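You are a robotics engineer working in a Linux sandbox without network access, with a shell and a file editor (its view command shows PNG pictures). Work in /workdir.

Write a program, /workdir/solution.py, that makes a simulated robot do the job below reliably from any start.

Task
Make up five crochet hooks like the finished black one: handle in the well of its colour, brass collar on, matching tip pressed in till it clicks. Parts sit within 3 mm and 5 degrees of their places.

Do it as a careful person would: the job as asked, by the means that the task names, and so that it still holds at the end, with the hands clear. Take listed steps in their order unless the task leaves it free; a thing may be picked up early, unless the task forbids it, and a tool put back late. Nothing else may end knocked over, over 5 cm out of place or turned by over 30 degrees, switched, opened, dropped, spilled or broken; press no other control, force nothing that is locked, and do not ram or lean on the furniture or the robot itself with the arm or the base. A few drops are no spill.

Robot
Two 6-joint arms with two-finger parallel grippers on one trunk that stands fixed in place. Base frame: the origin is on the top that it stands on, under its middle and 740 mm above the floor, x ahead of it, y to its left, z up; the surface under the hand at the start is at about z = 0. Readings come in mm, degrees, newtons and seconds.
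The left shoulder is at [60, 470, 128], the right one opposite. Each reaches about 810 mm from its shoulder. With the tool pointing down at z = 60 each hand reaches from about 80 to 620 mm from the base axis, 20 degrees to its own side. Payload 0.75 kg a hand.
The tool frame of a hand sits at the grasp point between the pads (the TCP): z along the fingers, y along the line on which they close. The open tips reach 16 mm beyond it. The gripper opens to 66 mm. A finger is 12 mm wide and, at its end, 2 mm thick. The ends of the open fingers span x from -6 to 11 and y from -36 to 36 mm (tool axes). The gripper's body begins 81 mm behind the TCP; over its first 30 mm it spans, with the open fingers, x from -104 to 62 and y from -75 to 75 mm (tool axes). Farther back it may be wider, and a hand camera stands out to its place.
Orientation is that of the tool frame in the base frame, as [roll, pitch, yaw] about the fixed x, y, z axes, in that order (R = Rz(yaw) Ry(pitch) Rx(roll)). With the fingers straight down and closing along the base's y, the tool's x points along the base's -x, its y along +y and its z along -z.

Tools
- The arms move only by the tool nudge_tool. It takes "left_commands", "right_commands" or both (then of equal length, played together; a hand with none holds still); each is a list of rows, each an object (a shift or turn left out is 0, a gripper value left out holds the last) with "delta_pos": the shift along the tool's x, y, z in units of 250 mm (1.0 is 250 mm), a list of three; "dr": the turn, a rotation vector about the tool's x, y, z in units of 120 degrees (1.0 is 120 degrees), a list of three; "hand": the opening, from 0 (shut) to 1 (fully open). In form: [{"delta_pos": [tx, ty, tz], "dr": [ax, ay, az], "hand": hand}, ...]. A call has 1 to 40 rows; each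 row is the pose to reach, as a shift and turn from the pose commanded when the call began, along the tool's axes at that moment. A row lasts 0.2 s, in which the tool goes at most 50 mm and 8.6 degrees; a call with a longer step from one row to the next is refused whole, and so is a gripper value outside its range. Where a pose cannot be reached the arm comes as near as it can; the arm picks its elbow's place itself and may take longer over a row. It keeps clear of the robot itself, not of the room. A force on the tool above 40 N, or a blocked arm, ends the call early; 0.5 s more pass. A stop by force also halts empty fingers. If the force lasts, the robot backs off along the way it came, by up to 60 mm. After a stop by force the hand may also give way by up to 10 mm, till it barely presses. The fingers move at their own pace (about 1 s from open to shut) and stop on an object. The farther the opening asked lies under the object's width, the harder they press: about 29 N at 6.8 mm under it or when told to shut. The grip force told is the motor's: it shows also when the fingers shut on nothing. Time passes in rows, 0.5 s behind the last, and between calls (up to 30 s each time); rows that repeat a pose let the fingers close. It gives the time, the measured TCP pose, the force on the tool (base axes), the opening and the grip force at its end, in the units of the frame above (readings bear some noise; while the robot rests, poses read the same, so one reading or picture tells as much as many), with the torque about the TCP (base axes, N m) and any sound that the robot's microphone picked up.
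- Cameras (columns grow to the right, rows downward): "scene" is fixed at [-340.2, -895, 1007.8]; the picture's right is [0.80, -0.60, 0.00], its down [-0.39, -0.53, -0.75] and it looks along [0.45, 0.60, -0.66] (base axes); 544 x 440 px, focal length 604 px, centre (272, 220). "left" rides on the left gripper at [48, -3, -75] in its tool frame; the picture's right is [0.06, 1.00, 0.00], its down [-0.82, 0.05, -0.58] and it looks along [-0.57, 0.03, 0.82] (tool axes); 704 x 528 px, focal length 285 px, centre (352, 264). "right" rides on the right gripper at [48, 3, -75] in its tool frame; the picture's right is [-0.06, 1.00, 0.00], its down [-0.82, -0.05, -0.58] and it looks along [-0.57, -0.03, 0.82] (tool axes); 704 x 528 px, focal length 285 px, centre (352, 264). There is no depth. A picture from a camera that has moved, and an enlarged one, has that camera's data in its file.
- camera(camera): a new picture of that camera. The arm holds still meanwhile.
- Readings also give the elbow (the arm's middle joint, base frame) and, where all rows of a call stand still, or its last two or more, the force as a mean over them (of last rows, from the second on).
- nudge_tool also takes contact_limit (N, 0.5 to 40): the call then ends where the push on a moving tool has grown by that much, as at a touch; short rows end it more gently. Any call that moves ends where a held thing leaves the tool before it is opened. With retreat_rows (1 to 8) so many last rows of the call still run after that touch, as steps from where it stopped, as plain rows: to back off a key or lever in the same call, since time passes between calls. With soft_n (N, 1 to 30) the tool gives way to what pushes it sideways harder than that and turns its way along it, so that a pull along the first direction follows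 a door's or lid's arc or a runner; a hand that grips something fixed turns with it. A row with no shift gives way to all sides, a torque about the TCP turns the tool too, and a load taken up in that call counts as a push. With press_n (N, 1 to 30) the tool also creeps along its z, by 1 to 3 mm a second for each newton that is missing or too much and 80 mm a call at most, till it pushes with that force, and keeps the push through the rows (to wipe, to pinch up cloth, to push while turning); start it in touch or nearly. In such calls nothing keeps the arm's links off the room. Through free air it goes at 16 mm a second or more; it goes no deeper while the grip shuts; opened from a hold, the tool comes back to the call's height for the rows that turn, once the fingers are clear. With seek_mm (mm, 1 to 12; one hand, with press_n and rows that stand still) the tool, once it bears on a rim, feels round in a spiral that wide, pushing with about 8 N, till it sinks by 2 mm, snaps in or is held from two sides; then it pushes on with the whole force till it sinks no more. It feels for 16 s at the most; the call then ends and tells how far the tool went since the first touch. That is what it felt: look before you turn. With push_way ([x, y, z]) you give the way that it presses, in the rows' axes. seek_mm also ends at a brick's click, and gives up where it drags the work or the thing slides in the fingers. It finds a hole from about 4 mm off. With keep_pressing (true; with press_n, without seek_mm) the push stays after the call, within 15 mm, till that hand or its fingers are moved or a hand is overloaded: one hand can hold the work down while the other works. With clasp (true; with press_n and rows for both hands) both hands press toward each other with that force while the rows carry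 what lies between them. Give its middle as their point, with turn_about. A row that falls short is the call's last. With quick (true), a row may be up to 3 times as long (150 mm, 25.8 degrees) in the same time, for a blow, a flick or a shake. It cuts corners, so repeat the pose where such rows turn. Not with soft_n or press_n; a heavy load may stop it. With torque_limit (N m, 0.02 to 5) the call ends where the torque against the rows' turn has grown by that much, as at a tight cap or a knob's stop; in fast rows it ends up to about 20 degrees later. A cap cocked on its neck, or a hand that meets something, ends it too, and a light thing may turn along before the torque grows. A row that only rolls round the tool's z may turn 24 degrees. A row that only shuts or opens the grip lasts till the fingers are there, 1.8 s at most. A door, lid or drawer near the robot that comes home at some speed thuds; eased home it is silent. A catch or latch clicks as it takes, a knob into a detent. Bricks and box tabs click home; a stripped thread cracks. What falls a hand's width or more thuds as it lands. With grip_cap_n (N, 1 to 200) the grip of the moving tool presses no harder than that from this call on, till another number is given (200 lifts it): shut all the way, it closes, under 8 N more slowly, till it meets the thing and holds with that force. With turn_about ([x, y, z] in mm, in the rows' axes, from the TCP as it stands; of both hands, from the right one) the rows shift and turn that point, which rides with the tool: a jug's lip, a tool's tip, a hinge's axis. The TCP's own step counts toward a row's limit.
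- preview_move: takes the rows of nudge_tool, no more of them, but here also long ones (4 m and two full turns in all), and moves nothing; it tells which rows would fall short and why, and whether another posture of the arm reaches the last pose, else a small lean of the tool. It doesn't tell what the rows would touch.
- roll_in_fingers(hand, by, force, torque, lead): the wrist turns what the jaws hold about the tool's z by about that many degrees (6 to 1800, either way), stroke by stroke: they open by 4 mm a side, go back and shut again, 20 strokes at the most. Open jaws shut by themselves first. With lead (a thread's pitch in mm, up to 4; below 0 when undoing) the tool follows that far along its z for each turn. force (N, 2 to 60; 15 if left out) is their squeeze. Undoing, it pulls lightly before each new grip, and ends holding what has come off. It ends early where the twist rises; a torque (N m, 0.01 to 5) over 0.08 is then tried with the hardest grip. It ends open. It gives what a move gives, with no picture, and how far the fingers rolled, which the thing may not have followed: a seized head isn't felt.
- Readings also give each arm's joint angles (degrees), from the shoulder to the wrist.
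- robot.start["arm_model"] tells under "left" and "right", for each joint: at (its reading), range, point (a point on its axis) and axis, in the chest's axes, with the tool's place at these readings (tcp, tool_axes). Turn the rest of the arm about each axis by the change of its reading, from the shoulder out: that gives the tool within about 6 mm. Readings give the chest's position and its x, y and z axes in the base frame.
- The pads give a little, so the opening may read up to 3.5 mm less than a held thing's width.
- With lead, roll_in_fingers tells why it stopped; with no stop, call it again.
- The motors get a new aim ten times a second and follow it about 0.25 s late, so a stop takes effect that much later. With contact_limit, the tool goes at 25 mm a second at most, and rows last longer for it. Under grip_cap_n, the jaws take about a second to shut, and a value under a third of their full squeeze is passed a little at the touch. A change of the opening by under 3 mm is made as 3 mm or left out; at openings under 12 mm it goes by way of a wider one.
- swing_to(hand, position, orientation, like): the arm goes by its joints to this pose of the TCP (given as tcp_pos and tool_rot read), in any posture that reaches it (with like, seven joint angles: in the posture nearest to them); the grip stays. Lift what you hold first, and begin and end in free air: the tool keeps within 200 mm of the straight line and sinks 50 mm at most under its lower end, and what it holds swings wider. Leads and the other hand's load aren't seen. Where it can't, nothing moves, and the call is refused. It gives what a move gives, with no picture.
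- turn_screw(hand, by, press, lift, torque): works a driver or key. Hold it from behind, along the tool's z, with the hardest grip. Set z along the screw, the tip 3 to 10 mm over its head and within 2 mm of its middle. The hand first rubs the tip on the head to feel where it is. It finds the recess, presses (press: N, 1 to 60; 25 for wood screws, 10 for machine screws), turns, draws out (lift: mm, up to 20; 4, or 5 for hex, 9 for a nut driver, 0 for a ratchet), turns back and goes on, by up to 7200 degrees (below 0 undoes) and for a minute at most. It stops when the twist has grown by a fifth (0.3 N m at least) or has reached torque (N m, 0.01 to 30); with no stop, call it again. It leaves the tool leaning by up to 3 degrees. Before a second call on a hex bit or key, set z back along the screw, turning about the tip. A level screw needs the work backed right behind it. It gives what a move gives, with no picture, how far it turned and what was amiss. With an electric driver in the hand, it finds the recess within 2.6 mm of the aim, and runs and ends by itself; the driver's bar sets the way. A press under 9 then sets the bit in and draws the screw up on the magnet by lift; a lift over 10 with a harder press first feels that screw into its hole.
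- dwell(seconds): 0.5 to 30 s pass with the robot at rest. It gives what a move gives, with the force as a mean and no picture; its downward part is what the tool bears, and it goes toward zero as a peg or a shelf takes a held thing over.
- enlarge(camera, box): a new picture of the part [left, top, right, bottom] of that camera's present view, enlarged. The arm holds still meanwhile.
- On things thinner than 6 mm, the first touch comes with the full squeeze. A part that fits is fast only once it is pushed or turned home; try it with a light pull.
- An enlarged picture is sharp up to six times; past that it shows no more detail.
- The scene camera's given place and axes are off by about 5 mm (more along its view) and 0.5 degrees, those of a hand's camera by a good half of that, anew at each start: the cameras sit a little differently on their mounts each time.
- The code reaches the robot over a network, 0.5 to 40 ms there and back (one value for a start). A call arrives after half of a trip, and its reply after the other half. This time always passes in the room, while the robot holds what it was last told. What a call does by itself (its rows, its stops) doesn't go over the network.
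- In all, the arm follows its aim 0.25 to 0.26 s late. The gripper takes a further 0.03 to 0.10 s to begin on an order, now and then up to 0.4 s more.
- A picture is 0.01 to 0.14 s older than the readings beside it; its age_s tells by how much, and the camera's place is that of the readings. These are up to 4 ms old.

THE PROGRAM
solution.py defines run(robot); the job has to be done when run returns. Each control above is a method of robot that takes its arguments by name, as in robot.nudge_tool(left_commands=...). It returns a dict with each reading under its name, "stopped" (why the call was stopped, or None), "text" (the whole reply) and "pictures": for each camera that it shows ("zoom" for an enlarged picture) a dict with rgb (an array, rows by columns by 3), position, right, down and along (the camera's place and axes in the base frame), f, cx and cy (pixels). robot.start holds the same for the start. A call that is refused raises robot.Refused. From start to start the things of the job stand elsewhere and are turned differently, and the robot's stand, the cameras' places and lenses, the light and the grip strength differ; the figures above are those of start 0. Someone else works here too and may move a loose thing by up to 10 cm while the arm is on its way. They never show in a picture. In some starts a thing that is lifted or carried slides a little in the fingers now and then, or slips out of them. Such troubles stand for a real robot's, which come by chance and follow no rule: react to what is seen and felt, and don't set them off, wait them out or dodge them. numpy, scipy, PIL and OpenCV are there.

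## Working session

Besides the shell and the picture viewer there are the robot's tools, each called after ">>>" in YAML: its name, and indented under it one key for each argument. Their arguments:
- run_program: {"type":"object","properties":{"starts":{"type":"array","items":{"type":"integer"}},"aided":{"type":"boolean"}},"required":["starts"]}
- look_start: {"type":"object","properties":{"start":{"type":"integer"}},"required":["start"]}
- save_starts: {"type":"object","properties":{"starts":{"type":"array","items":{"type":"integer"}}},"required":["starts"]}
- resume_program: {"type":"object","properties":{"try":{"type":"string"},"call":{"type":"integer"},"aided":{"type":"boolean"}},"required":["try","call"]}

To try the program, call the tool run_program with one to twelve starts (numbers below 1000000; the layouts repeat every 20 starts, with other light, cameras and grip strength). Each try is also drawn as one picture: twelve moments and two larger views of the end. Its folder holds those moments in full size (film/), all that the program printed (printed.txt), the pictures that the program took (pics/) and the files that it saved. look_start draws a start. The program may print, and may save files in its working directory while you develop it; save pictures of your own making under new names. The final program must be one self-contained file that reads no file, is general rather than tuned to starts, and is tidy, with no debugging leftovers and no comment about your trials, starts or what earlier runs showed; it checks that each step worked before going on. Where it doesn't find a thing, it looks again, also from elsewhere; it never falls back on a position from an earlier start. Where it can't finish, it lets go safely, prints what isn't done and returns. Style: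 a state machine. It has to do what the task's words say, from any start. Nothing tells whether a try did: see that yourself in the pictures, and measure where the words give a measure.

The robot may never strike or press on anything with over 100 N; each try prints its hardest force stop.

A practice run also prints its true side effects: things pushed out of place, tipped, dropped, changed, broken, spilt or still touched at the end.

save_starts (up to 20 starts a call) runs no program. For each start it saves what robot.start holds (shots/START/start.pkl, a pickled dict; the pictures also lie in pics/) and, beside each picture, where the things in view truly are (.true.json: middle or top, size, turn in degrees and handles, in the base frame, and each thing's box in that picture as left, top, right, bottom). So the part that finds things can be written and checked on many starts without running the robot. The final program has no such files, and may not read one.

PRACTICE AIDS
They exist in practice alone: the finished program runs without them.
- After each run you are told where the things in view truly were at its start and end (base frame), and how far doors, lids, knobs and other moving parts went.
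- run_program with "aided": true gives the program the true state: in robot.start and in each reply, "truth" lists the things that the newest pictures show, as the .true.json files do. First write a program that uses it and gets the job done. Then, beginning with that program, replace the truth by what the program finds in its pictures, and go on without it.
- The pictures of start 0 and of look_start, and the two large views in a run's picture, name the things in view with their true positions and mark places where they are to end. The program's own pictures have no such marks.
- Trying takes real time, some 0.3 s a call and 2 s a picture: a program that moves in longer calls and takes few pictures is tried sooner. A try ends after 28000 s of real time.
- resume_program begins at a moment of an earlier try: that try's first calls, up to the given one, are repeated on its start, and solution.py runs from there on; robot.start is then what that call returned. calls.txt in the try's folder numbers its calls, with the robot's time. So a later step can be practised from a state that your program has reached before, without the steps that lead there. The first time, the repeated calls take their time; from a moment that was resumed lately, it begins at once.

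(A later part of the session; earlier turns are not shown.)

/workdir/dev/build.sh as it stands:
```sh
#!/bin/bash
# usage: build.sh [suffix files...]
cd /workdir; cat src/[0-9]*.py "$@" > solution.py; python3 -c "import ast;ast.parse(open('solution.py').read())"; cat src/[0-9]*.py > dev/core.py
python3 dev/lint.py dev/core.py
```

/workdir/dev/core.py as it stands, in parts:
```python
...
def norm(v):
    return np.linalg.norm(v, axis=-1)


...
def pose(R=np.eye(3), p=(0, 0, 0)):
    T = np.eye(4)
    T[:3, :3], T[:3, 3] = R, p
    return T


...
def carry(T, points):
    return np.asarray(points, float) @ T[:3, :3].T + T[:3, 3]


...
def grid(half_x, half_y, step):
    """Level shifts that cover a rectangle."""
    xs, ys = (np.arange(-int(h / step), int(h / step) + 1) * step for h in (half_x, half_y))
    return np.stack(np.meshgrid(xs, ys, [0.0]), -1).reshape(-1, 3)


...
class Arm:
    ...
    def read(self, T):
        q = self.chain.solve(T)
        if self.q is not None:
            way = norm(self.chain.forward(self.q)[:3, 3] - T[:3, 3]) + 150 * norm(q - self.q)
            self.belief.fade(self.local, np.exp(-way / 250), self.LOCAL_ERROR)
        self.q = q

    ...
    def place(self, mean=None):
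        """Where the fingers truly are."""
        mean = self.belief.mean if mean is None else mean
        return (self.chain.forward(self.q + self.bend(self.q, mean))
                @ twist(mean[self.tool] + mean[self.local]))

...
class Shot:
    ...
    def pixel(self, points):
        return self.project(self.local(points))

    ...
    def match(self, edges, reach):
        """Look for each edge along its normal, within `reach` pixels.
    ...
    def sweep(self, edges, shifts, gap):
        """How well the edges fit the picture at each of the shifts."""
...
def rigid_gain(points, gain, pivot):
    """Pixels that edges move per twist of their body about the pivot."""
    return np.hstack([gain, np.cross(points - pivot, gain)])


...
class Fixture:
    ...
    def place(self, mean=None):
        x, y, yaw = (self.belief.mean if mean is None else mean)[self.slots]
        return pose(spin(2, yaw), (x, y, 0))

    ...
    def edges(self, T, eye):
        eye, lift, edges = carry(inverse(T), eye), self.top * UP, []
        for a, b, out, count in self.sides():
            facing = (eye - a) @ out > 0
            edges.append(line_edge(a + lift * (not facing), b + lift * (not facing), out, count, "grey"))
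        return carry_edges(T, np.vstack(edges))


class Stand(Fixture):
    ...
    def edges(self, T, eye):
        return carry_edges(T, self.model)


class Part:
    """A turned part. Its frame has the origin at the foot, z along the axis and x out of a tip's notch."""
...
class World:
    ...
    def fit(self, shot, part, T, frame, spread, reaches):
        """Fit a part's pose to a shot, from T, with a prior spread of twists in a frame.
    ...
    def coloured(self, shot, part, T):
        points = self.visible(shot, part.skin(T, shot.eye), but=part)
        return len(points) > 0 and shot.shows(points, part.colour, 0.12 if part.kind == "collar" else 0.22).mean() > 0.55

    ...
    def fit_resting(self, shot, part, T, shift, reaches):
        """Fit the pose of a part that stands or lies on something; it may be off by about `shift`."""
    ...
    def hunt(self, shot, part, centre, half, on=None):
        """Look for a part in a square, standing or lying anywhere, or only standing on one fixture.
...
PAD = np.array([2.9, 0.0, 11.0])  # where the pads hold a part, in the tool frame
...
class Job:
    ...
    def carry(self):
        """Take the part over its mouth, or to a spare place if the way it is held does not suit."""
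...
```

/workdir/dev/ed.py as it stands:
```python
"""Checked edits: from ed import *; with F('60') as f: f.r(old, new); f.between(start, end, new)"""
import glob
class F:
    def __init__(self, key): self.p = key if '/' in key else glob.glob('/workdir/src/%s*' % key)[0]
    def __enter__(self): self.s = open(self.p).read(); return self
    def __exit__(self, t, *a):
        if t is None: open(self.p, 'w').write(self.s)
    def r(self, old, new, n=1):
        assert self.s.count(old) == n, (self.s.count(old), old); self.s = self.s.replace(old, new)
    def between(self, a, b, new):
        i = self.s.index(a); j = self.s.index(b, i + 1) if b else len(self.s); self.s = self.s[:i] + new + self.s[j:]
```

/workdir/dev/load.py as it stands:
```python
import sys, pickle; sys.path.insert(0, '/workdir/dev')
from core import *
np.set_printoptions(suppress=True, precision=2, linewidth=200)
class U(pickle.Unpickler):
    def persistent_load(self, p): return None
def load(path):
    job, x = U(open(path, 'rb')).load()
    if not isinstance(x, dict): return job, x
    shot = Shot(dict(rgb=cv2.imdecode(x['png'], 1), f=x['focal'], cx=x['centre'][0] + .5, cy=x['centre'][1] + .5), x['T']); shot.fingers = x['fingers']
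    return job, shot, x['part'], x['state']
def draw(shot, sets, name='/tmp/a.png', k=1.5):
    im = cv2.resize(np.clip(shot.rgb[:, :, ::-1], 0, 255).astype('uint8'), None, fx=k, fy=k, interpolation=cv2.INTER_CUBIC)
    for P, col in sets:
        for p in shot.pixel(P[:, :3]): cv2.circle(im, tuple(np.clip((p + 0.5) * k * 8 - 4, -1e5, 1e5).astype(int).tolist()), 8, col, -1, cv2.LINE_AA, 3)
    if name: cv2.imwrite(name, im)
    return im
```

```bash
cd /workdir/dev; cat > /tmp/k1.py <<'E'
from load import *
for n in ('0010','0017','0020','0023'):
    job, shot, part, st = load('/workdir/runs/024_start5/s%s.pkl' % n)
    print(n, st, part, shot.focal, shot.eye, [c.local is not None for c in job.world.collars])
E
python3 - < /tmp/k1.py; grep -n "found\|STATE" ../runs/024_start5/log.txt | head -40; grep -n "brass" ../runs/024_start5/log.txt | sed -n 1,90p | cut -c1-140
```

```text
0010 survey red tip 570.6 [ 247.69 -461.59  334.2 ] [False, False, False, False, False]
0017 search brass collar 570.6 [ 256.5  -520.29  333.93] [True, True, True, True, False]
0020 search brass collar 570.6 [ 257.6  -485.51  331.95] [True, True, True, True, False]
0023 search brass collar 570.6 [ 266.48 -632.48  333.75] [True, True, True, True, False]
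1:   STATE start None call 0
4:   STATE choose None call 0
5:   STATE survey None call 0
21:   found red handle [388.16 107.71  57.  ] [-0. -0.  1.] [1.55, 0.89]
30:   found yellow handle [310.92 163.64  57.  ] [ 0.   -0.01  1.  ] [1.53, 1.05, 1.01, 1.52, 1.52, 1.44, 0.93]
34:   found green handle [275.06  48.99  57.  ] [-0. -0.  1.] [1.36, 0.89]
42:   found blue handle [370.05  50.41  57.  ] [-0. -0.  1.] [1.53, 0.9]
47:   found purple handle [293.16 106.23  57.  ] [-0. -0.  1.] [1.55, 1.08]
48:   STATE choose None call 6
49:   STATE survey None call 6
58:   found red tip [ 309.73 -539.85   46.  ] [-0.01  0.01  1.  ] [1.55]
62:   found yellow tip [ 356.63 -586.67   46.  ] [ 0. -0.  1.] [1.44]
65:   found green tip [ 294.43 -608.2    46.  ] [-0.    0.01  1.  ] [1.55, 1.55]
68:   found blue tip [ 324.89 -471.06   46.  ] [-0.01  0.    1.  ] [1.55, 1.54]
72:   found purple tip [ 371.19 -517.17   45.99] [-0.02  0.    1.  ] [1.55, 1.55]
79:   found brass collar [ 225.18 -619.41   25.  ] [0.   0.01 1.  ] [1.26, 1.16, 0.97, 1.08, 1.1]
84:   found brass collar [ 235.54 -572.28   25.  ] [-0.    0.01  1.  ] [1.16, 0.97, 1.08]
88:   found brass collar [ 266.29 -431.71   25.  ] [-0.01 -0.01  1.  ] [0.97, 1.08]
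91:   found brass collar [ 245.84 -525.2    25.  ] [-0.    0.02  1.  ] [0.97]
93:   STATE choose None call 10
94:   STATE survey None call 10
100:   STATE choose None call 12
101:   STATE survey None call 12
106:   STATE choose None call 14
107:   STATE search None call 14
124:   STATE choose None call 17
125:   STATE search None call 17
142:   STATE choose None call 20
143:   STATE search None call 20
159:   STATE choose None call 23
160:   STATE search None call 23
177:   found brass collar [ 252.8  -476.67   25.  ] [-0.01  0.    1.  ] [1.26, 1.16, 1.11, 1.08, 0.98, 1.0, 1.14, 1.0, 1.06, 1.0, 1.05, 0.97]
178:   STATE choose None call 26
180:   STATE approach ('right', 'green handle') call 26
197:   STATE take ('right', 'green handle') call 39
203:   STATE carry ('right', 'green handle') call 43
206:   STATE line_up ('right', 'green handle') call 44
216:   STATE enter ('right', 'green handle') call 51
230:   STATE insert ('right', 'green handle') call 60
251:   STATE release ('right', 'green handle') call 70
73:   fit v0010.jpg brass collar share 0.96 45 bias -0.37 [ 0.68  0.3  -0.19] [-0.54  0.19  0.  ]
74:   fit v0010.jpg brass collar share 0.86 44 bias -0.57 [ 0.58  0.91 -0.25] [-0.69 -0.12  0.  ]
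75:   fit v0010.jpg brass collar share 0.67 46 bias -0.88 [ 0.37  1.48 -0.21] [-0.88 -0.01 -0.  ]
76:   fit v0010.jpg brass collar share 0.57 46 bias -1.3 [-0.01  0.33 -0.17] [-0.78 -0.45  0.  ]
77:   fit v0010.jpg brass collar share 0.78 45 bias -0.84 [-0.12  0.64 -0.2 ] [ 0.82 -0.59  0.  ]
78:   fit v0010.jpg brass collar share 0.96 45 bias -0.39 [-2.31  0.3  -0.19] [-0.54  0.18  0.  ]
79:   found brass collar [ 225.18 -619.41   25.  ] [0.   0.01 1.  ] [1.26, 1.16, 0.97, 1.08, 1.1]
80:   fit v0010.jpg brass collar share 0.86 44 bias -0.57 [ 0.58  0.91 -0.25] [-0.69 -0.12  0.  ]
81:   fit v0010.jpg brass collar share 0.67 46 bias -0.88 [ 0.37  1.48 -0.21] [-0.88 -0.01 -0.  ]
82:   fit v0010.jpg brass collar share 0.57 46 bias -1.3 [-0.01  0.33 -0.17] [-0.78 -0.45  0.  ]
83:   fit v0010.jpg brass collar share 0.78 45 bias -0.84 [-0.12  0.64 -0.2 ] [ 0.82 -0.59  0.  ]
84:   found brass collar [ 235.54 -572.28   25.  ] [-0.    0.01  1.  ] [1.16, 0.97, 1.08]
85:   fit v0010.jpg brass collar share 0.67 46 bias -0.88 [ 0.37  1.48 -0.21] [-0.88 -0.01 -0.  ]
86:   fit v0010.jpg brass collar share 0.57 46 bias -1.3 [-0.01  0.33 -0.17] [-0.78 -0.45  0.  ]
87:   fit v0010.jpg brass collar share 0.78 45 bias -0.84 [-0.12  0.64 -0.2 ] [ 0.82 -0.59  0.  ]
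88:   found brass collar [ 266.29 -431.71   25.  ] [-0.01 -0.01  1.  ] [0.97, 1.08]
89:   fit v0010.jpg brass collar share 0.67 46 bias -0.88 [ 0.37  1.48 -0.21] [-0.88 -0.01 -0.  ]
90:   fit v0010.jpg brass collar share 0.57 46 bias -1.3 [-0.01  0.33 -0.17] [-0.78 -0.45  0.  ]
91:   found brass collar [ 245.84 -525.2    25.  ] [-0.    0.02  1.  ] [0.97]
92:   fit v0010.jpg brass collar share 0.57 46 bias -1.3 [-0.01  0.33 -0.17] [-0.78 -0.45  0.  ]
112:   fit v0017.jpg brass collar share 0.46 46 bias -1.73 [-0.11 -1.45 -0.12] [ 0.57 -0.16 -0.  ]
113:   fit v0017.jpg brass collar share 0.47 36 bias -1.42 [-1.16 -0.14 -0.07] [ 0.54  0.17 -2.57]
114:   fit v0017.jpg brass collar share 0.44 36 bias -1.75 [ 0.9  -0.3  -0.08] [ 0.73 -0.16 -4.63]
115:   fit v0017.jpg brass collar share 0.47 36 bias -0.52 [ 0.3   1.26 -0.05] [-0.02  0.23  4.7 ]
116:   fit v0017.jpg brass collar share 0.42 38 bias -1.78 [-0.75  0.15 -0.12] [ 0.17  0.21 -0.97]
117:   fit v0017.jpg brass collar share 0.42 36 bias -1.57 [-1.36 -0.11 -0.13] [ 0.35  0.17 -4.9 ]
118:   fit v0017.jpg brass collar share 0.51 37 bias -1.68 [-0.17  0.4  -0.13] [ 0.6   0.09 -0.72]
119:   fit v0017.jpg brass collar share 0.47 36 bias -1.22 [ 0.15  0.26 -0.13] [0.69 0.03 2.25]
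120:   fit v0017.jpg brass collar share 0.58 36 bias -1.03 [-0.65  0.37 -0.1 ] [-0.13 -0.24  1.61]
121:   fit v0017.jpg brass collar share 0.5 36 bias -1.46 [-0.34 -0.26 -0.12] [ 0.16 -0.21 -3.22]
122:   fit v0017.jpg brass collar share 0.54 37 bias -0.34 [ 0.09  0.89 -0.04] [-0.07  0.18  1.79]
123:   fit v0017.jpg brass collar share 0.46 37 bias -1.26 [ 0.73 -0.67 -0.08] [ 0.37 -0.27 -3.96]
130:   fit v0020.jpg brass collar share 0.58 38 bias -0.91 [ 0.58  0.46 -0.16] [-0.03 -0.01  0.  ]
131:   fit v0020.jpg brass collar share 0.36 39 bias -1.77 [-0.31 -0.8  -0.07] [-0.21  0.06 -5.93]
132:   fit v0020.jpg brass collar share 0.36 36 bias -0.32 [ 1.34  1.24 -0.  ] [-0.15 -0.41  0.24]
133:   fit v0020.jpg brass collar share 0.34 38 bias -0.49 [0.45 1.91 0.  ] [-0.02 -0.48  8.8 ]
134:   fit v0020.jpg brass collar share 0.36 36 bias -1.65 [ 0.09  1.54 -0.07] [-0.03  0.04  8.38]
135:   fit v0020.jpg brass collar share 0.43 37 bias -1.21 [ 1.76  0.09 -0.05] [-0.17 -0.17 -6.86]
136:   fit v0020.jpg brass collar share 0.35 37 bias -1.27 [-0.27 -0.53 -0.06] [-0.29  0.03 -7.64]
137:   fit v0020.jpg brass collar share 0.41 37 bias -1.62 [-0.32  0.89 -0.06] [-0.19  0.16 12.4 ]
138:   fit v0020.jpg brass collar share 0.4 40 bias -1.63 [-0.09  1.37 -0.08] [ 0.07 -0.04 10.37]
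139:   fit v0020.jpg brass collar share 0.39 36 bias -0.21 [-1.62  1.18 -0.02] [ 0.02 -0.04  2.87]
140:   fit v0020.jpg brass collar share 0.37 49 bias -1.29 [-1.47 -0.11 -0.05] [-0.08  0.04  6.15]
141:   fit v0020.jpg brass collar share 0.41 49 bias -0.07 [-2.   -1.8  -0.03] [ 0.05 -0.02  0.19]
147:   fit v0023.jpg brass collar share 0.38 37 bias 0.1 [-0.64 -0.53  0.01] [-0.42  0.08  0.02]
148:   fit v0023.jpg brass collar share 0.35 37 bias -0.11 [-0.65 -0.28  0.  ] [-0.23  0.04 -0.19]
149:   fit v0023.jpg brass collar share 0.36 36 bias 0.04 [ 0.47 -0.66  0.01] [-0.24  0.04 -0.24]
150:   fit v0023.jpg brass collar share 0.35 37 bias -0.06 [0.01 0.26 0.01] [-0.34  0.06  9.38]
151:   fit v0023.jpg brass collar share 0.36 36 bias -0.01 [-1.78  0.02  0.02] [-0.39  0.07 -0.43]
152:   fit v0023.jpg brass collar share 0.34 38 bias -0.04 [-0.72  0.28  0.  ] [-0.3   0.05 -9.97]
153:   fit v0023.jpg brass collar share 0.37 38 bias -0.08 [-0.18  0.15  0.01] [-0.33  0.06  9.13]
154:   fit v0023.jpg brass collar share 0.35 37 bias -0.23 [ 1.3  -0.11  0.01] [ -0.41   0.07 -10.06]
155:   fit v0023.jpg brass collar share 0.29 35 bias -0.22 [ 0.01 -3.16  0.  ] [-0.03 -0.23  7.09]
156:   fit v0023.jpg brass collar share 0.38 37 bias -0.11 [ 0.16 -0.12  0.01] [-0.3   0.05  9.43]
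157:   fit v0023.jpg brass collar share 0.36 36 bias 0.05 [0.44 0.03 0.01] [-0.28  0.05 -9.89]
158:   fit v0023.jpg brass collar share 0.3 37 bias 0.95 [0.63 2.88 0.01] [-0.03 -0.19  1.06]
165:   fit v0026.jpg brass collar share 0.96 46 bias -0.58 [-1.17 -0.17 -0.18] [-0.05 -0.36 -0.  ]
166:   fit v0026.jpg brass collar share 0.86 37 bias -0.47 [-1.4  -0.16 -0.11] [-0.    0.22  1.19]
167:   fit v0026.jpg brass collar share 0.81 37 bias -0.6 [-1.45 -0.13 -0.12] [-0.02  0.21 -7.28]
168:   fit v0026.jpg brass collar share 0.78 37 bias -0.32 [-1.26 -0.38 -0.08] [-0.08  0.32 -7.76]
169:   fit v0026.jpg brass collar share 0.68 37 bias -0.85 [-1.17  0.9  -0.1 ] [-0.    0.   11.67]
170:   fit v0026.jpg brass collar share 0.7 37 bias -0.31 [-1.05 -0.46 -0.05] [-0.28  0.13  6.73]
171:   fit v0026.jpg brass collar share 0.84 37 bias -0.51 [-1.51 -0.04 -0.1 ] [0.02 0.16 5.79]
172:   fit v0026.jpg brass collar share 0.7 37 bias -0.4 [-1.2   0.41 -0.07] [-0.05  0.04 11.86]
173:   fit v0026.jpg brass collar share 0.76 37 bias -0.35 [-1.26  0.02 -0.07] [-0.12  0.08  8.99]
174:   fit v0026.jpg brass collar share 0.7 37 bias -0.87 [-0.25  0.38 -0.07] [0.02 0.03 4.82]
175:   fit v0026.jpg brass collar share 0.76 37 bias -0.88 [-1.61  0.31 -0.1 ] [0.03 0.09 3.79]
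176:   fit v0026.jpg brass collar share 0.68 37 bias -0.51 [ 0.32 -0.38 -0.06] [-0.01 -0.01 -9.05]
177:   found brass collar [ 252.8  -476.67   25.  ] [-0.01  0.    1.  ] [1.26, 1.16, 1.11, 1.08, 0.98, 1.0, 1.14, 1.0, 1.06, 1.0, 1.05, 0.97
680:   plan right brass collar purple 1.36 [ 0. -0. -1.]
681:   STATE approach ('right', 'brass collar') call 331
684:   fit v0334.jpg brass collar share 0.93 46 bias -0.41 [-0.03  1.52 -0.63] [-0.47 -0.95 -0.  ]
686:   fit v0336.jpg brass collar share 0.89 46 bias -0.28 [ 0.37 -0.07 -0.85] [-0.48 -0.82  0.  ]
688:   fit v0338.jpg brass collar share 0.82 33 bias -0.4 [-0.51  0.21 -0.8 ] [-0.16  0.37 -0.  ]
692:   STATE take ('right', 'brass collar') call 341
695:   fit v0345.jpg brass collar share 1.0 28 bias 0.0 [-0.33 -0.08  2.39] [-0.07  0.15 -0.  ]
696:   held brass collar [ 3.21 -0.08 11.79] [-0. -0. -1.]
697:   STATE carry ('right', 'brass collar') call 345
700:   STATE line_up ('right', 'brass collar') call 347
702:   fit v0349.jpg brass collar share 1.0 28 bias 0.14 [-0. -0. -0.] [ 0.  0. -0.]
703:   held brass collar [ 3.21 -0.08 11.79] [-0. -0. -1.]
707:   fit v0352.jpg brass collar share 1.0 28 bias 0.15 [ 0. -0. -0.] [ 0.  0. -0.]
708:   held brass collar [ 3.21 -0.08 11.79] [-0. -0. -1.]
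712:   STATE enter ('right', 'brass collar') call 354
722:   STATE insert ('right', 'brass collar') call 360
727:   STATE release ('right', 'brass collar') call 362
731:   STATE check ('right', 'brass collar') call 365
733:   fit v0367.jpg brass collar share 0.83 42 bias -0.07 [-0.29 -0.34 -0.16] [ 0.12 -0.46 -0.  ]
734:   STATE choose ('right', 'brass collar') call 367
735:   plan right brass collar blue 0.03 [ 0. -0. -1.]
```

```bash
cd /workdir/dev; cat > k1.py <<'E'
from load import *
ims=[]
for n in ('0010','0017','0020','0023','0026'):
    job, shot, part, st = load('/workdir/runs/024_start5/s%s.pkl' % n)
    row=[]
    for p in ([252.8,-476.67,19],[245.84,-525.2,19],[266.29,-431.71,19]):
        part=job.world.collars[0]
        T,share,c=job.world.fit_resting(shot,Part('collar','brass') if 0 else min(job.world.collars,key=lambda c: 10 if c.local is None else norm(c.place()[:3,3]-p)),pose(p=p),3.0,(8,5,3,3))
        e=part.edges(T,shot.eye)
        im=draw(shot,[(e,(0,255,0))],None,k=7)
        u=(shot.pixel(np.array(p)+[0,0,8])*7).astype(int)
        im=np.pad(im,((200,200),(200,200),(0,0)))
        row.append(im[u[1]+200-150:u[1]+200+150,u[0]+200-150:u[0]+200+150])
    ims.append(np.vstack(row))
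cv2.imwrite('/tmp/a.png',np.hstack(ims))
E
python3 k1.py
```

```text
Traceback (most recent call last):
  File "/workdir/dev/k1.py", line 14, in <module>
    ims.append(np.vstack(row))
               ~~~~~~~~~^^^^^
ValueError: all the input array dimensions except for the concatenation axis must match exactly, but along dimension 1, the array at index 0 has size 300 and the array at index 2 has size 0
```

View /tmp/a.png

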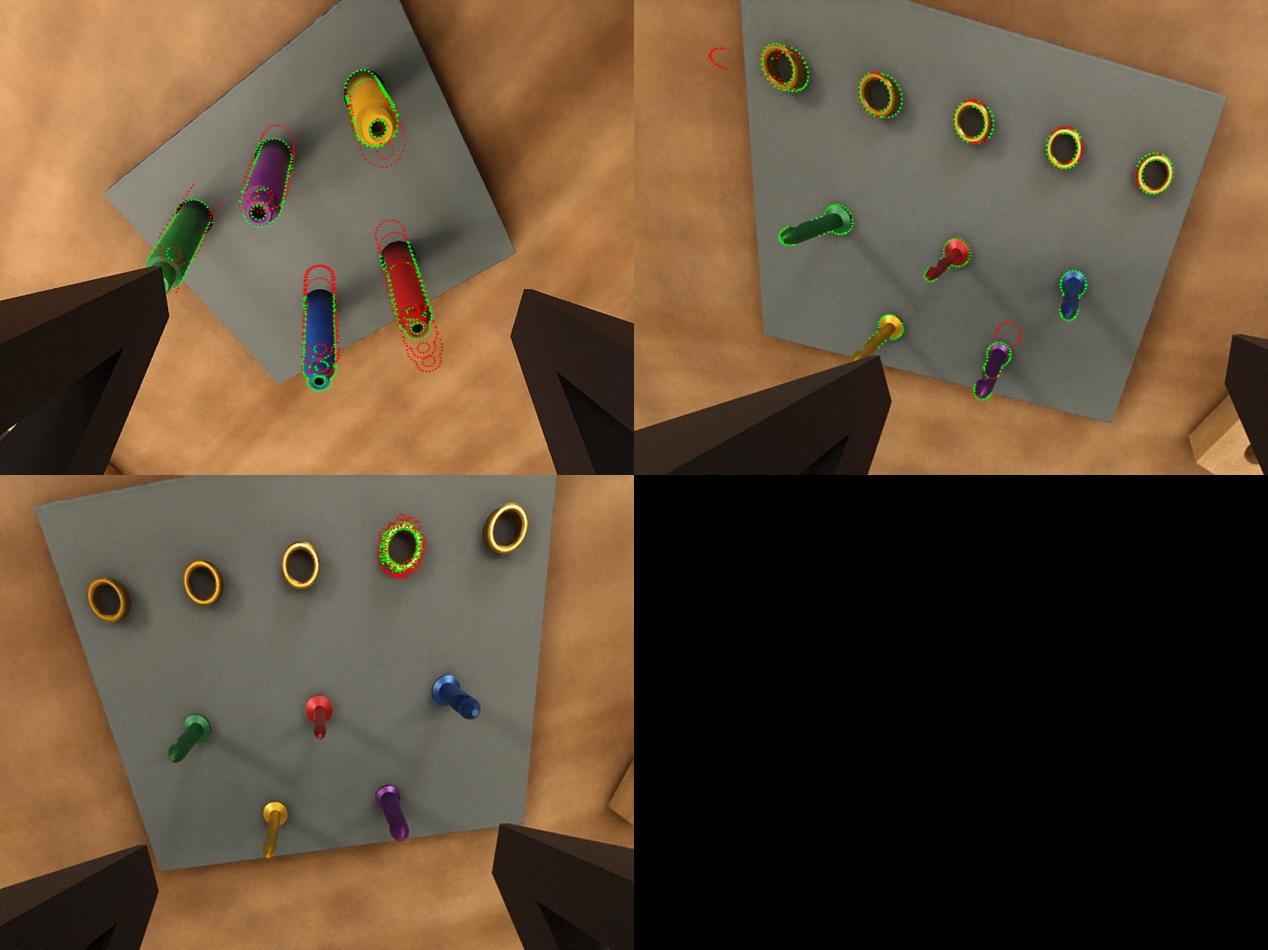

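```bash
cd /workdir/dev; sed -i 's/u=(shot.pixel(np.array(p)+\[0,0,8\])\*7).astype(int)/u=(np.clip(shot.pixel(np.array(p)+[0,0,8]),0,shot.size)*7).astype(int)/' k1.py; python3 k1.py
```

```text
(no output)
```

View /tmp/a.png

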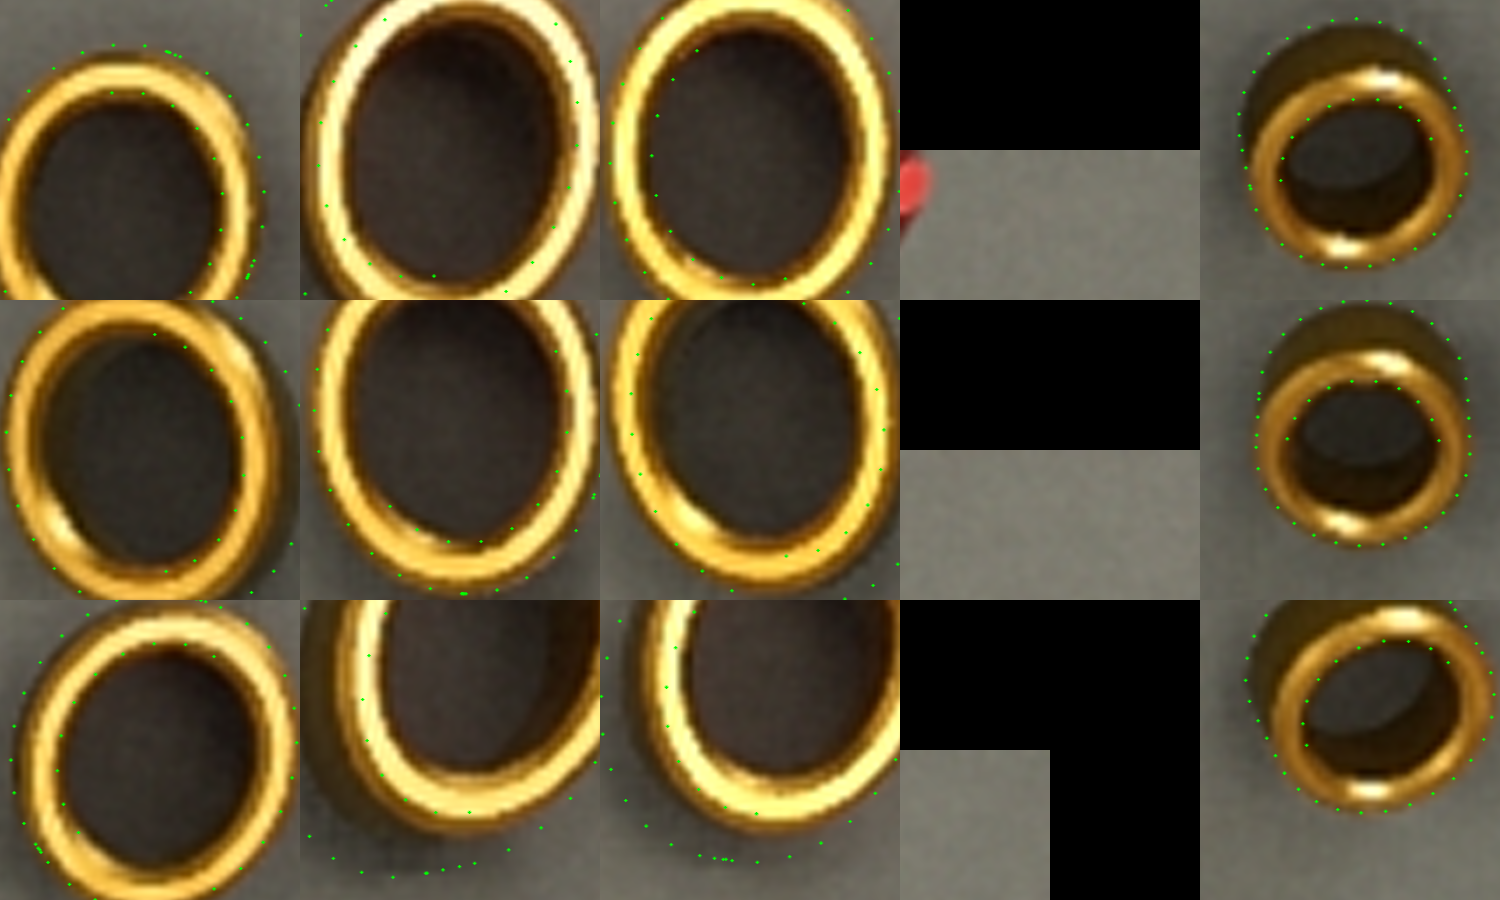

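```bash
cd /workdir/dev; python3 - <<'E'
from ed import *
with F('50') as f:
    f.r("def fit(self, shot, part, T, frame, spread, reaches):", "def fit(self, shot, part, T, frame, spread, reaches, slack=0.0):")
    f.r("""        Returns the pose, the share of the visible edges that fit, and their number (-1 if it is hidden).
""","""        Returns the pose, the share of the visible edges that fit, and their number (-1 if it is hidden).
        Edges that are off by less than `slack` count as fitting.
""")
    f.r("good = seen & (np.abs(offset - H @ step) < 0.5 * reach)", "good = seen & (np.abs(offset - H @ step) < np.maximum(0.5 * reach, slack * norm(gain)))")
    f.r("""        fitted, share, count = self.fit(shot, part, T, pose(p=pivot), spread, reaches)
""","""        bevel = 1.0 if part.kind == "collar" and T[2, 2] > 0.8 else 0.0  # a glint hides the true outline
        fitted, share, count = self.fit(shot, part, T, pose(p=pivot), spread, reaches, bevel)
""")
E
./build.sh dev/dbg.py; cat > k2.py <<'E'
from load import *
for n in ('0010','0017','0020','0023','0026'):
    job, shot, part, st = load('/workdir/runs/024_start5/s%s.pkl' % n)
    w=job.world
    w.note=lambda k,*a: print('   ',*a) if k=='found' else None
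    for c in w.collars: c.local=None
    print(n)
    for c in w.collars:
        w.hunt(shot,c,w.tray.place()[:2,3],130, w.tray if n=='0010' else None)
E
time python3 k2.py | cut -c1-150
```

```text
0010
    brass collar [ 225.18 -619.41   25.  ] [0.   0.01 1.  ] [1.3, 1.3, 1.26, 1.21, 1.23, 1.14]
    brass collar [ 235.54 -572.28   25.  ] [-0.    0.01  1.  ] [1.3, 1.26, 1.21, 1.23]
    brass collar [ 245.84 -525.2    25.  ] [-0.    0.02  1.  ] [1.26, 1.21, 1.23]
    brass collar [ 266.29 -431.71   25.  ] [-0.01 -0.01  1.  ] [1.21, 1.23]
    brass collar [ 255.91 -478.36   25.  ] [-0.01  0.01  1.  ] [1.21]
0017
    brass collar [ 226.67 -618.8    25.  ] [0.   0.01 1.  ] [1.26, 1.26, 1.21, 1.16, 1.1]
    brass collar [ 235.74 -571.42   25.  ] [0.01 0.02 1.  ] [1.21, 1.16, 1.1]
    brass collar [ 243.65 -524.43   25.  ] [0.01 0.   1.  ] [1.16, 1.1]
    brass collar [ 260.93 -431.28   25.  ] [ 0.   -0.01  1.  ] [1.1]
0020
    brass collar [ 226.52 -618.89   25.  ] [0.   0.01 1.  ] [1.3, 1.3, 1.26, 1.28, 1.14]
    brass collar [ 244.12 -524.06   25.  ] [0.01 0.02 1.  ] [1.26, 1.28, 1.14, 0.94]
    brass collar [ 235.36 -571.42   25.  ] [0.   0.01 1.  ] [1.26, 1.14, 0.94]
    brass collar [ 252.58 -477.54   25.  ] [-0.  0.  1.] [1.14, 0.94]
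    brass collar [ 260.72 -431.53   25.  ] [ 0.   -0.01  1.  ] [0.94]
0023
    brass collar [ 227.52 -618.03   25.  ] [0.02 0.01 1.  ] [1.01, 0.9, 0.83]
0026
    brass collar [ 235.64 -571.23   25.  ] [-0.  0.  1.] [1.28, 1.06, 1.26, 1.0, 1.08, 1.08, 1.05, 0.96, 1.03, 1.11, 1.16, 1.19]
    brass collar [ 252.79 -476.67   25.  ] [-0.01  0.    1.  ] [1.26, 1.14, 0.95, 1.03, 1.03, 1.11, 1.11, 1.14, 1.16, 1.14, 1.26, 1.07]
    brass collar [ 244.28 -523.88   25.  ] [-0.01  0.    1.  ] [1.14, 0.95, 1.03, 1.03, 1.11, 1.11, 1.14, 1.26, 1.07, 1.03, 1.08, 1.06]
    brass collar [ 261.58 -429.47   25.  ] [-0.01 -0.    1.  ] [0.97, 1.29, 0.96, 1.12, 0.92, 1.03, 1.14, 1.09, 1.09, 1.08, 1.05]
    brass collar [ 226.87 -618.59   25.  ] [-0.01  0.    1.  ] [1.05, 1.05, 1.27, 0.99, 0.99, 0.95, 1.26, 1.02, 1.11, 1.01, 1.01, 0.96]
real	0m51.101s
user	0m51.584s
sys	0m0.163s
```

```bash
cd /workdir/dev; cat > k3.py <<'E'
from load import *
job, shot, part, st = load('/workdir/runs/024_start5/s0017.pkl')
w=job.world
def note(k,*a):
    if k=='fit': print('  fit',a[4].mean(),len(a[4]),a[2][:,:3].mean(0), a[5]); 
    else: print(k,*a)
w.note=note
c=w.collars[4]
p=np.array([252.8,-477,19.])
e=c.edges(pose(p=p),shot.eye); e=e[e[:,2]>18.7]
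cell=grid(6,6,1.5)
sc=shot.sweep(e,cell,1.5)/len(e); print(sc.reshape(9,9))
for k in np.argsort(-sc)[:3]:
    T=pose(p=p+cell[k]); print(T[:3,3], w.coloured(shot,c,T)); w.fit_resting(shot,c,T,3.0,(8,5,3,3))
w.hunt(shot,c,w.tray.place()[:2,3],130)
E
time python3 k3.py | cut -c1-150
```

```text
[[-0.02  0.01  0.03  0.02 -0.01 -0.01  0.02  0.02  0.02]
 [ 0.01  0.    0.02  0.02  0.01  0.01  0.02  0.02  0.01]
 [ 0.01 -0.    0.    0.05  0.07  0.06  0.03  0.    0.02]
 [ 0.01 -0.    0.03  0.14  0.27  0.18  0.03 -0.01  0.01]
 [ 0.02  0.01  0.07  0.23  0.29  0.28  0.06  0.01  0.01]
 [ 0.02  0.02  0.04  0.17  0.29  0.22  0.05  0.01  0.01]
 [ 0.02 -0.    0.02  0.07  0.15  0.12  0.04 -0.    0.02]
 [ 0.01  0.    0.    0.08  0.09  0.09  0.02 -0.    0.  ]
 [-0.02  0.02  0.05  0.06  0.06  0.06  0.02 -0.   -0.02]]
[ 252.8 -475.5   19. ] True
  fit 0.8478260869565217 46 [ 252.76 -478.5    26.32] [-0.1  -1.62 -0.22  0.02  0.    0.  ]
[ 252.8 -477.    19. ] True
  fit 0.6739130434782609 46 [ 251.83 -479.91   26.44] [-1.07 -1.5  -0.12  0.01  0.   -0.  ]
[ 254.3 -477.    19. ] True
  fit 0.6739130434782609 46 [ 254.1  -479.74   26.45] [-0.52 -1.6  -0.13  0.01  0.    0.  ]
  fit 0.6086956521739131 46 [ 252.06 -480.01   26.45] [-1.1  -1.19 -0.12  0.01  0.   -0.  ]
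  fit 0.4166666666666667 36 [ 252.33 -477.29   27.89] [-0.99  0.41 -0.14  0.01  0.   -0.05]
  fit 0.5555555555555556 36 [ 253.34 -477.47   27.98] [ 1.08  0.23 -0.11  0.01 -0.    0.09]
  fit 0.5277777777777778 36 [ 251.8  -477.54   27.95] [-1.83  0.04 -0.09  0.01  0.   -0.05]
  fit 0.43243243243243246 37 [ 253.91 -477.58   27.96] [ 1.24  0.27 -0.11  0.01  0.   -0.02]
  fit 0.4722222222222222 36 [ 251.71 -477.76   27.98] [-2.09 -0.28 -0.08  0.01  0.   -0.12]
  fit 0.40540540540540543 37 [ 254.75 -477.65   27.97] [ 1.51 -0.28 -0.09  0.01 -0.   -0.13]
  fit 0.5135135135135135 37 [ 253.35 -477.3    27.92] [ 0.2   0.26 -0.14  0.01 -0.01 -0.1 ]
  fit 0.3783783783783784 37 [ 253.88 -477.49   27.95] [ 0.56  0.1  -0.11  0.01 -0.   -0.02]
  fit 0.4864864864864865 37 [ 252.27 -477.41   27.95] [-0.52  0.04 -0.13  0.    0.   -0.06]
  fit 0.4864864864864865 37 [ 252.93 -476.7    27.96] [ 0.32  0.86 -0.11  0.01  0.01 -0.01]
  fit 0.5 36 [ 253.22 -477.51   27.92] [ 0.27 -0.13 -0.12  0.   -0.   -0.09]
real	0m3.835s
user	0m4.039s
sys	0m0.098s
```

```bash
cd /workdir/dev; python3 - <<'E'
from ed import *
with F('50') as f:
    f.r("def fit(self, shot, part, T, frame, spread, reaches, slack=0.0):", "def fit(self, shot, part, T, frame, spread, reaches):")
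    f.r("""        Edges that are off by less than `slack` count as fitting.
""","")
    f.r("good = seen & (np.abs(offset - H @ step) < np.maximum(0.5 * reach, slack * norm(gain)))","good = seen & (np.abs(offset - H @ step) < 0.5 * reach)")
    f.r("""        bevel = 1.0 if part.kind == "collar" and T[2, 2] > 0.8 else 0.0  # a glint hides the true outline
        fitted, share, count = self.fit(shot, part, T, pose(p=pivot), spread, reaches, bevel)
""","""        fitted, share, count = self.fit(shot, part, T, pose(p=pivot), spread, reaches)
""")
    f.r("""            offset, seen, gain = shot.match(edges, reach)
            H = rigid_gain(edges[:, :3], gain, carry(frame""","""            offset, seen, gain = shot.match(edges, reach, GLINT if part.kind == "collar" else 255)
            H = rigid_gain(edges[:, :3], gain, carry(frame""")
with F('30') as f:
    f.r("def match(self, edges, reach):","def match(self, edges, reach, brightest=255):")
    f.r('''within `reach` pixels.
''','''within `reach` pixels, with what is brighter dimmed.
''')
    f.r("""        tone = np.einsum("nkc,nc->nk", np.log(rgb + 12)""","""        rgb *= brightest / np.maximum(rgb.max(-1, keepdims=True), brightest)
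        tone = np.einsum("nkc,nc->nk", np.log(rgb + 12)""")
    f.r('''"purple": (115, 45, 140)}
''','''"purple": (115, 45, 140)}
GLINT = 110  # brass that is brighter than this would outshine its own outline
''')
E
./build.sh dev/dbg.py; cat > k4.py <<'E'
from load import *
import core,re
for n in ('0010','0017','0020','0026'):
    job, shot, part, st = load('/workdir/runs/024_start5/s%s.pkl' % n)
    w=job.world
    for c in w.collars: c.local=None
    c=w.collars[0]
    for g in (255,140,110,85,60):
        core.GLINT=g; out=[]
        for x in (-96,-48,0,48,96):
            for y in (55,-55):
                p=carry(w.tray.place(),[x,y,19])
                if p[0]>280: continue
                r=[]
                for d in ([1,1,0],[-1,1,0],[1,-1,0],[-1,-1,0]):
                    T,s,k=w.fit_resting(shot,c,pose(p=p+d),3.0,(8,5,3,3)); r.append(np.r_[T[:2,3]-p[:2],s])
                r=np.array(r); out.append('%5.1f %5.1f ±%.1f s%.2f'%(*r[:,:2].mean(0),r[:,:2].std(0).max(),r[:,2].min()))
        print(n,g,' | '.join(out))
log=open('/workdir/runs/024_start5/log.txt').read()
for n in sorted(set(re.findall(r'fit v(\d+).jpg brass',log)))[5:]:
    job, shot, part, st = load('/workdir/runs/024_start5/s%s.pkl' % n)
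    w=job.world
    part=job.move.part
    if part.kind!='collar': continue
    out=[]
    for g in (255,140,110,85,60):
        core.GLINT=g
        if part.holder in w.arms:
            T,s,k=w.fit(shot,part,part.place(),part.holder.place()@pose(p=PAD),np.array([2,.5,2,.01,.03,.01]),(20,12,7,4,3))
        else: T,s,k=w.fit_resting(shot,part,part.place(),3.0,(16,10,6,4,3) if shot.focal>400 else (8,5,3,2,2))
        out.append('%5.1f %5.1f %5.1f s%.2f'%(*(T[:3,3]-part.place()[:3,3]),s))
    print(n,st[:5],' | '.join(out))
E
time python3 k4.py | cut -c1-170
```

```text
0010 255   0.0  -0.2 ±0.0 s0.96 |   0.1  -0.0 ±0.0 s0.86 |   0.1   0.2 ±0.0 s0.67 |   0.1   0.3 ±0.1 s0.52 |  -0.0   0.1 ±0.0 s0.78
0010 140   0.0  -0.4 ±0.0 s0.96 |   0.0  -0.2 ±0.0 s1.00 |   0.0  -0.1 ±0.0 s0.89 |   0.1  -0.1 ±0.0 s0.98 |   0.1   0.4 ±0.0 s1.00
0010 110   0.0  -0.4 ±0.0 s1.00 |   0.1  -0.3 ±0.0 s0.98 |   0.1  -0.2 ±0.0 s0.96 |   0.1   0.1 ±0.0 s1.00 |   0.2   0.4 ±0.0 s1.00
0010 85   0.0  -0.4 ±0.0 s1.00 |   0.1  -0.3 ±0.0 s0.96 |   0.2  -0.2 ±0.0 s1.00 |   0.2   0.1 ±0.0 s1.00 |   0.3   0.3 ±0.0 s0.98
0010 60   0.1  -0.5 ±0.0 s0.98 |   0.1  -0.4 ±0.0 s0.96 |   0.2  -0.4 ±0.0 s0.98 |   0.2   0.1 ±0.0 s0.98 |   0.4   0.3 ±0.0 s0.93
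0017 255   0.3  -0.1 ±0.0 s0.87 |   0.6   0.1 ±0.0 s0.64 |  -0.2  -0.1 ±0.7 s0.48 |   0.2  -1.3 ±1.1 s0.37 |  -0.3  -1.3 ±0.2 s0.43
0017 140   0.3  -0.3 ±0.0 s0.96 |   0.3  -0.1 ±0.0 s0.89 |   0.2  -0.0 ±0.0 s0.98 |  -0.2  -0.8 ±1.1 s0.39 |   0.0  -0.5 ±0.8 s0.46
0017 110   0.3  -0.3 ±0.0 s0.96 |   0.2  -0.2 ±0.0 s0.96 |   0.3  -0.0 ±0.0 s0.98 |   0.1  -0.1 ±0.9 s0.50 |   0.2  -0.1 ±0.7 s0.50
0017 85   0.3  -0.4 ±0.0 s0.96 |   0.3  -0.3 ±0.0 s0.98 |   0.3  -0.0 ±0.0 s0.93 |   0.4  -0.6 ±1.0 s0.50 |   0.4  -0.1 ±0.8 s0.48
0017 60   0.3  -0.5 ±0.0 s0.96 |   0.3  -0.4 ±0.0 s1.00 |   0.4  -0.0 ±0.0 s0.91 |   0.5  -0.6 ±0.9 s0.50 |   0.5  -0.0 ±0.8 s0.44
0020 255   0.3  -0.1 ±0.0 s0.96 |   0.4   0.1 ±0.0 s0.80 |   0.4   0.3 ±0.0 s0.74 |   0.3   0.2 ±0.7 s0.35 |  -0.0  -1.1 ±0.7 s0.47
0020 140   0.2  -0.3 ±0.0 s1.00 |   0.3  -0.1 ±0.0 s0.91 |   0.1   0.0 ±0.0 s0.96 |   0.1   0.2 ±0.0 s1.00 |   0.2  -0.7 ±1.0 s0.42
0020 110   0.2  -0.4 ±0.0 s0.98 |   0.3  -0.1 ±0.0 s0.96 |   0.1  -0.0 ±0.0 s1.00 |   0.3   0.0 ±0.0 s1.00 |   0.3  -0.6 ±1.0 s0.38
0020 85   0.2  -0.4 ±0.0 s1.00 |   0.3  -0.2 ±0.0 s0.96 |   0.2  -0.1 ±0.0 s1.00 |   0.4   0.0 ±0.0 s1.00 |   0.6  -0.6 ±1.0 s0.47
0020 60   0.2  -0.5 ±0.0 s0.96 |   0.3  -0.3 ±0.0 s0.96 |   0.2  -0.2 ±0.0 s1.00 |   0.4   0.1 ±0.0 s0.93 |   0.6  -0.5 ±1.1 s0.44
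0026 255  -0.5  -0.0 ±0.0 s1.00 |  -0.3   0.1 ±0.0 s0.96 |  -0.3   0.2 ±0.0 s0.91 |  -0.5   0.3 ±0.0 s0.96 |  -0.3   0.2 ±0.0 s0.96
0026 140  -0.4  -0.1 ±0.0 s1.00 |  -0.3   0.1 ±0.0 s0.98 |  -0.3   0.2 ±0.0 s0.96 |  -0.2   0.3 ±0.0 s0.96 |  -0.1   0.3 ±0.0 s1.00
0026 110  -0.3  -0.1 ±0.0 s1.00 |  -0.1   0.0 ±0.0 s0.98 |  -0.1   0.2 ±0.0 s1.00 |  -0.1   0.3 ±0.0 s1.00 |  -0.0   0.4 ±0.0 s1.00
0026 85  -0.2  -0.1 ±0.0 s1.00 |  -0.1  -0.0 ±0.0 s1.00 |  -0.0   0.1 ±0.0 s1.00 |  -0.0   0.3 ±0.0 s1.00 |   0.1   0.4 ±0.0 s1.00
0026 60  -0.0  -0.3 ±0.0 s1.00 |   0.1  -0.1 ±0.0 s1.00 |   0.2   0.1 ±0.0 s0.98 |   0.2   0.3 ±0.0 s1.00 |   0.3   0.5 ±0.0 s1.00
0334 appro  -0.0   1.5   0.0 s0.93 |  -0.0   1.5  -0.0 s0.93 |  -0.0   1.6  -0.0 s0.98 |  -0.0   1.6   0.0 s1.00 |   0.1   1.5   0.0 s0.91
0336 appro   0.4  -0.1   0.0 s0.89 |   0.3  -0.1   0.0 s0.89 |   0.3  -0.0   0.0 s0.89 |   0.3   0.0   0.0 s0.96 |   0.4   0.0   0.0 s0.83
0338 appro  -0.5   0.2   0.0 s0.82 |  -0.5   0.2   0.0 s0.82 |  -0.4   0.2   0.0 s0.88 |  -0.1   0.0   0.0 s0.91 |  -0.0  -0.0   0.0 s0.89
0345 take   0.1  -0.2  -2.4 s1.00 |   0.1  -0.2  -2.4 s1.00 |   0.1  -0.2  -2.3 s1.00 |   0.1  -0.2  -2.0 s1.00 |   0.1  -0.3  -2.0 s1.00
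0349 line_  -0.1  -0.0   0.1 s1.00 |   0.1  -0.0  -0.5 s1.00 |   0.1  -0.0  -0.7 s0.93 |  -0.0  -0.0  -0.4 s0.96 |  -0.0  -0.0  -0.0 s0.96
0352 line_  -0.1  -0.0   0.2 s1.00 |   0.1  -0.0  -0.6 s1.00 |   0.0  -0.0  -0.4 s1.00 |  -0.2   0.0   0.1 s1.00 |  -0.2  -0.0   0.0 s1.00
0367 check  -0.3  -0.3   0.0 s0.81 |  -0.3  -0.3   0.0 s0.93 |  -0.3  -0.3   0.0 s0.86 |  -0.3  -0.3   0.0 s0.88 |  -0.4  -0.2   0.0 s0.90
0370 appro  -0.2  -0.2   0.0 s0.89 |  -0.2  -0.2   0.0 s0.96 |  -0.1  -0.1   0.0 s0.96 |  -0.1  -0.1   0.0 s0.89 |   0.0  -0.2   0.0 s0.78
0372 appro  -0.1   0.2   0.0 s0.87 |  -0.2   0.2  -0.0 s0.87 |  -0.2   0.1   0.0 s0.89 |  -0.2   0.2   0.0 s0.96 |  -0.1   0.1   0.0 s0.89
0374 appro   0.4  -0.4  -0.0 s0.85 |   0.4  -0.4   0.0 s0.85 |   0.3  -0.4   0.0 s0.85 |   0.3  -0.3  -0.0 s0.87 |   0.2  -0.3  -0.0 s0.91
0379 take  -0.7   0.3  -0.7 s0.96 |  -0.7   0.3  -0.7 s0.96 |  -0.7   0.3  -0.7 s0.96 |  -0.6   0.2  -0.7 s1.00 |  -0.6   0.2  -0.7 s1.00
0383 line_   0.2   0.3  -4.0 s1.00 |   0.2   0.3  -4.1 s1.00 |   0.2   0.3  -4.2 s1.00 |   0.3   0.4  -4.4 s1.00 |   0.2   0.3  -4.3 s1.00
0386 line_   0.1   0.1  -0.3 s0.97 |   0.0   0.1  -0.2 s0.93 |  -0.0   0.0  -0.2 s0.97 |  -0.0   0.0  -0.3 s0.97 |  -0.1  -0.0  -0.0 s1.00
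0403 check  -0.3   0.6   0.0 s0.97 |  -0.3   0.6   0.0 s0.97 |  -0.3   0.6   0.0 s0.97 |  -0.3   0.6   0.0 s0.97 |  -0.3   0.6   0.0 s0.97
0405 appro   0.2   0.2   0.0 s0.80 |   0.1   0.2   0.0 s0.89 |   0.1   0.2  -0.0 s0.93 |   0.1   0.2   0.0 s0.89 |   0.1   0.3   0.0 s0.85
0407 appro   0.0  -0.0   0.0 s0.93 |   0.0  -0.1   0.0 s0.93 |  -0.0  -0.0   0.0 s0.98 |  -0.0  -0.1   0.0 s0.80 |   0.0   0.0   0.0 s0.77
0409 appro   0.1   0.0   0.0 s0.80 |   0.1   0.0   0.0 s0.80 |   0.1   0.1   0.0 s0.84 |  -0.0  -0.0   0.0 s0.91 |  -0.1  -0.1   0.0 s0.93
0414 take   0.2  -0.1  -1.0 s1.00 |   0.2  -0.1  -1.0 s1.00 |   0.2  -0.1  -1.0 s1.00 |  -0.0  -0.1  -0.4 s1.00 |   0.1  -0.0  -0.4 s0.96
0417 line_  -0.2  -0.0   0.2 s1.00 |  -0.2   0.0   0.1 s1.00 |  -0.2   0.0  -0.0 s1.00 |  -0.0   0.0  -0.3 s1.00 |  -0.2  -0.0   0.1 s1.00
0420 line_  -0.2  -0.1   0.1 s1.00 |  -0.1  -0.0   0.1 s1.00 |  -0.1  -0.0  -0.0 s1.00 |  -0.1   0.0  -0.2 s1.00 |  -0.2  -0.1   0.1 s1.00
0436 check   0.5   0.6   0.0 s1.00 |   0.5   0.7   0.0 s0.94 |   0.4   0.6   0.0 s0.97 |   0.4   0.6   0.0 s1.00 |   0.4   0.6   0.0 s1.00
0439 appro  -0.3  -0.3   0.0 s0.80 |  -0.3  -0.3   0.0 s0.87 |  -0.4  -0.3   0.0 s0.93 |  -0.4  -0.3   0.0 s0.96 |  -0.3  -0.4   0.0 s0.80
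0441 appro  -0.1   0.1   0.0 s0.78 |  -0.2   0.0   0.0 s0.87 |  -0.2   0.0   0.0 s0.89 |  -0.2   0.1   0.0 s0.91 |  -0.2   0.1   0.0 s0.80
0443 appro   0.7   0.0   0.0 s0.89 |   0.7   0.0   0.0 s0.93 |   0.6   0.0   0.0 s0.93 |   0.6   0.0   0.0 s0.93 |   0.5  -0.0   0.0 s0.91
0449 take   0.1  -0.1  -0.6 s1.00 |   0.1  -0.1  -0.6 s1.00 |   0.1  -0.1  -0.6 s1.00 |   0.2  -0.2  -0.7 s1.00 |   0.2  -0.2  -0.8 s1.00
0453 line_   0.1   0.1  -0.6 s0.96 |   0.3   0.3  -1.0 s1.00 |   0.3   0.3  -1.2 s1.00 |   0.4   0.3  -1.4 s0.96 |   0.3   0.3  -1.0 s1.00
0456 line_   0.1   0.1  -0.7 s0.89 |   0.3   0.2  -1.0 s0.96 |   0.3   0.2  -1.2 s0.97 |   0.3   0.2  -1.2 s0.83 |   0.1   0.1  -0.7 s0.86
0474 check  -0.1  -0.3   0.0 s0.78 |  -0.3  -0.4   0.0 s0.64 |  -0.1  -0.2   0.0 s0.62 |  -0.0  -0.2   0.0 s0.66 |   0.0  -0.1   0.0 s0.69
0476 appro   0.0  -0.3   0.0 s0.89 |   0.0  -0.3   0.0 s0.93 |  -0.0  -0.3   0.0 s0.98 |  -0.1  -0.3   0.0 s1.00 |   0.1  -0.4   0.0 s0.96
0478 appro   0.3  -0.2   0.0 s0.86 |   0.3  -0.2  -0.0 s0.86 |   0.3  -0.3  -0.0 s0.95 |   0.2  -0.2  -0.0 s0.91 |   0.3  -0.2  -0.0 s0.82
0480 appro   0.2  -0.0   0.0 s0.75 |   0.2  -0.0   0.0 s0.75 |   0.2  -0.1   0.0 s0.84 |   0.1  -0.1   0.0 s0.89 |   0.0  -0.1   0.0 s0.89
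0485 take  -0.0  -0.1  -0.3 s0.96 |  -0.0  -0.1  -0.3 s0.96 |  -0.0  -0.1  -0.3 s0.96 |  -0.0  -0.1  -0.3 s1.00 |   0.1  -0.1  -0.5 s1.00
0489 line_   0.1   0.2  -0.9 s1.00 |   0.1   0.3  -0.9 s1.00 |   0.2   0.3  -1.2 s1.00 |   0.3   0.4  -1.4 s1.00 |   0.2   0.3  -1.2 s1.00
0492 line_   0.1   0.1  -0.8 s0.92 |   0.1   0.2  -0.9 s0.92 |   0.2   0.2  -1.1 s1.00 |   0.2   0.3  -1.2 s0.96 |   0.1   0.2  -0.9 s1.00
0503 check  -0.4  -0.3   0.0 s0.86 |  -0.4  -0.2   0.0 s0.81 |  -0.4  -0.2   0.0 s0.84 |  -0.4  -0.3   0.0 s0.81 |  -0.3  -0.2   0.0 s0.74
real	0m11.529s
user	0m11.512s
sys	0m0.142s
```

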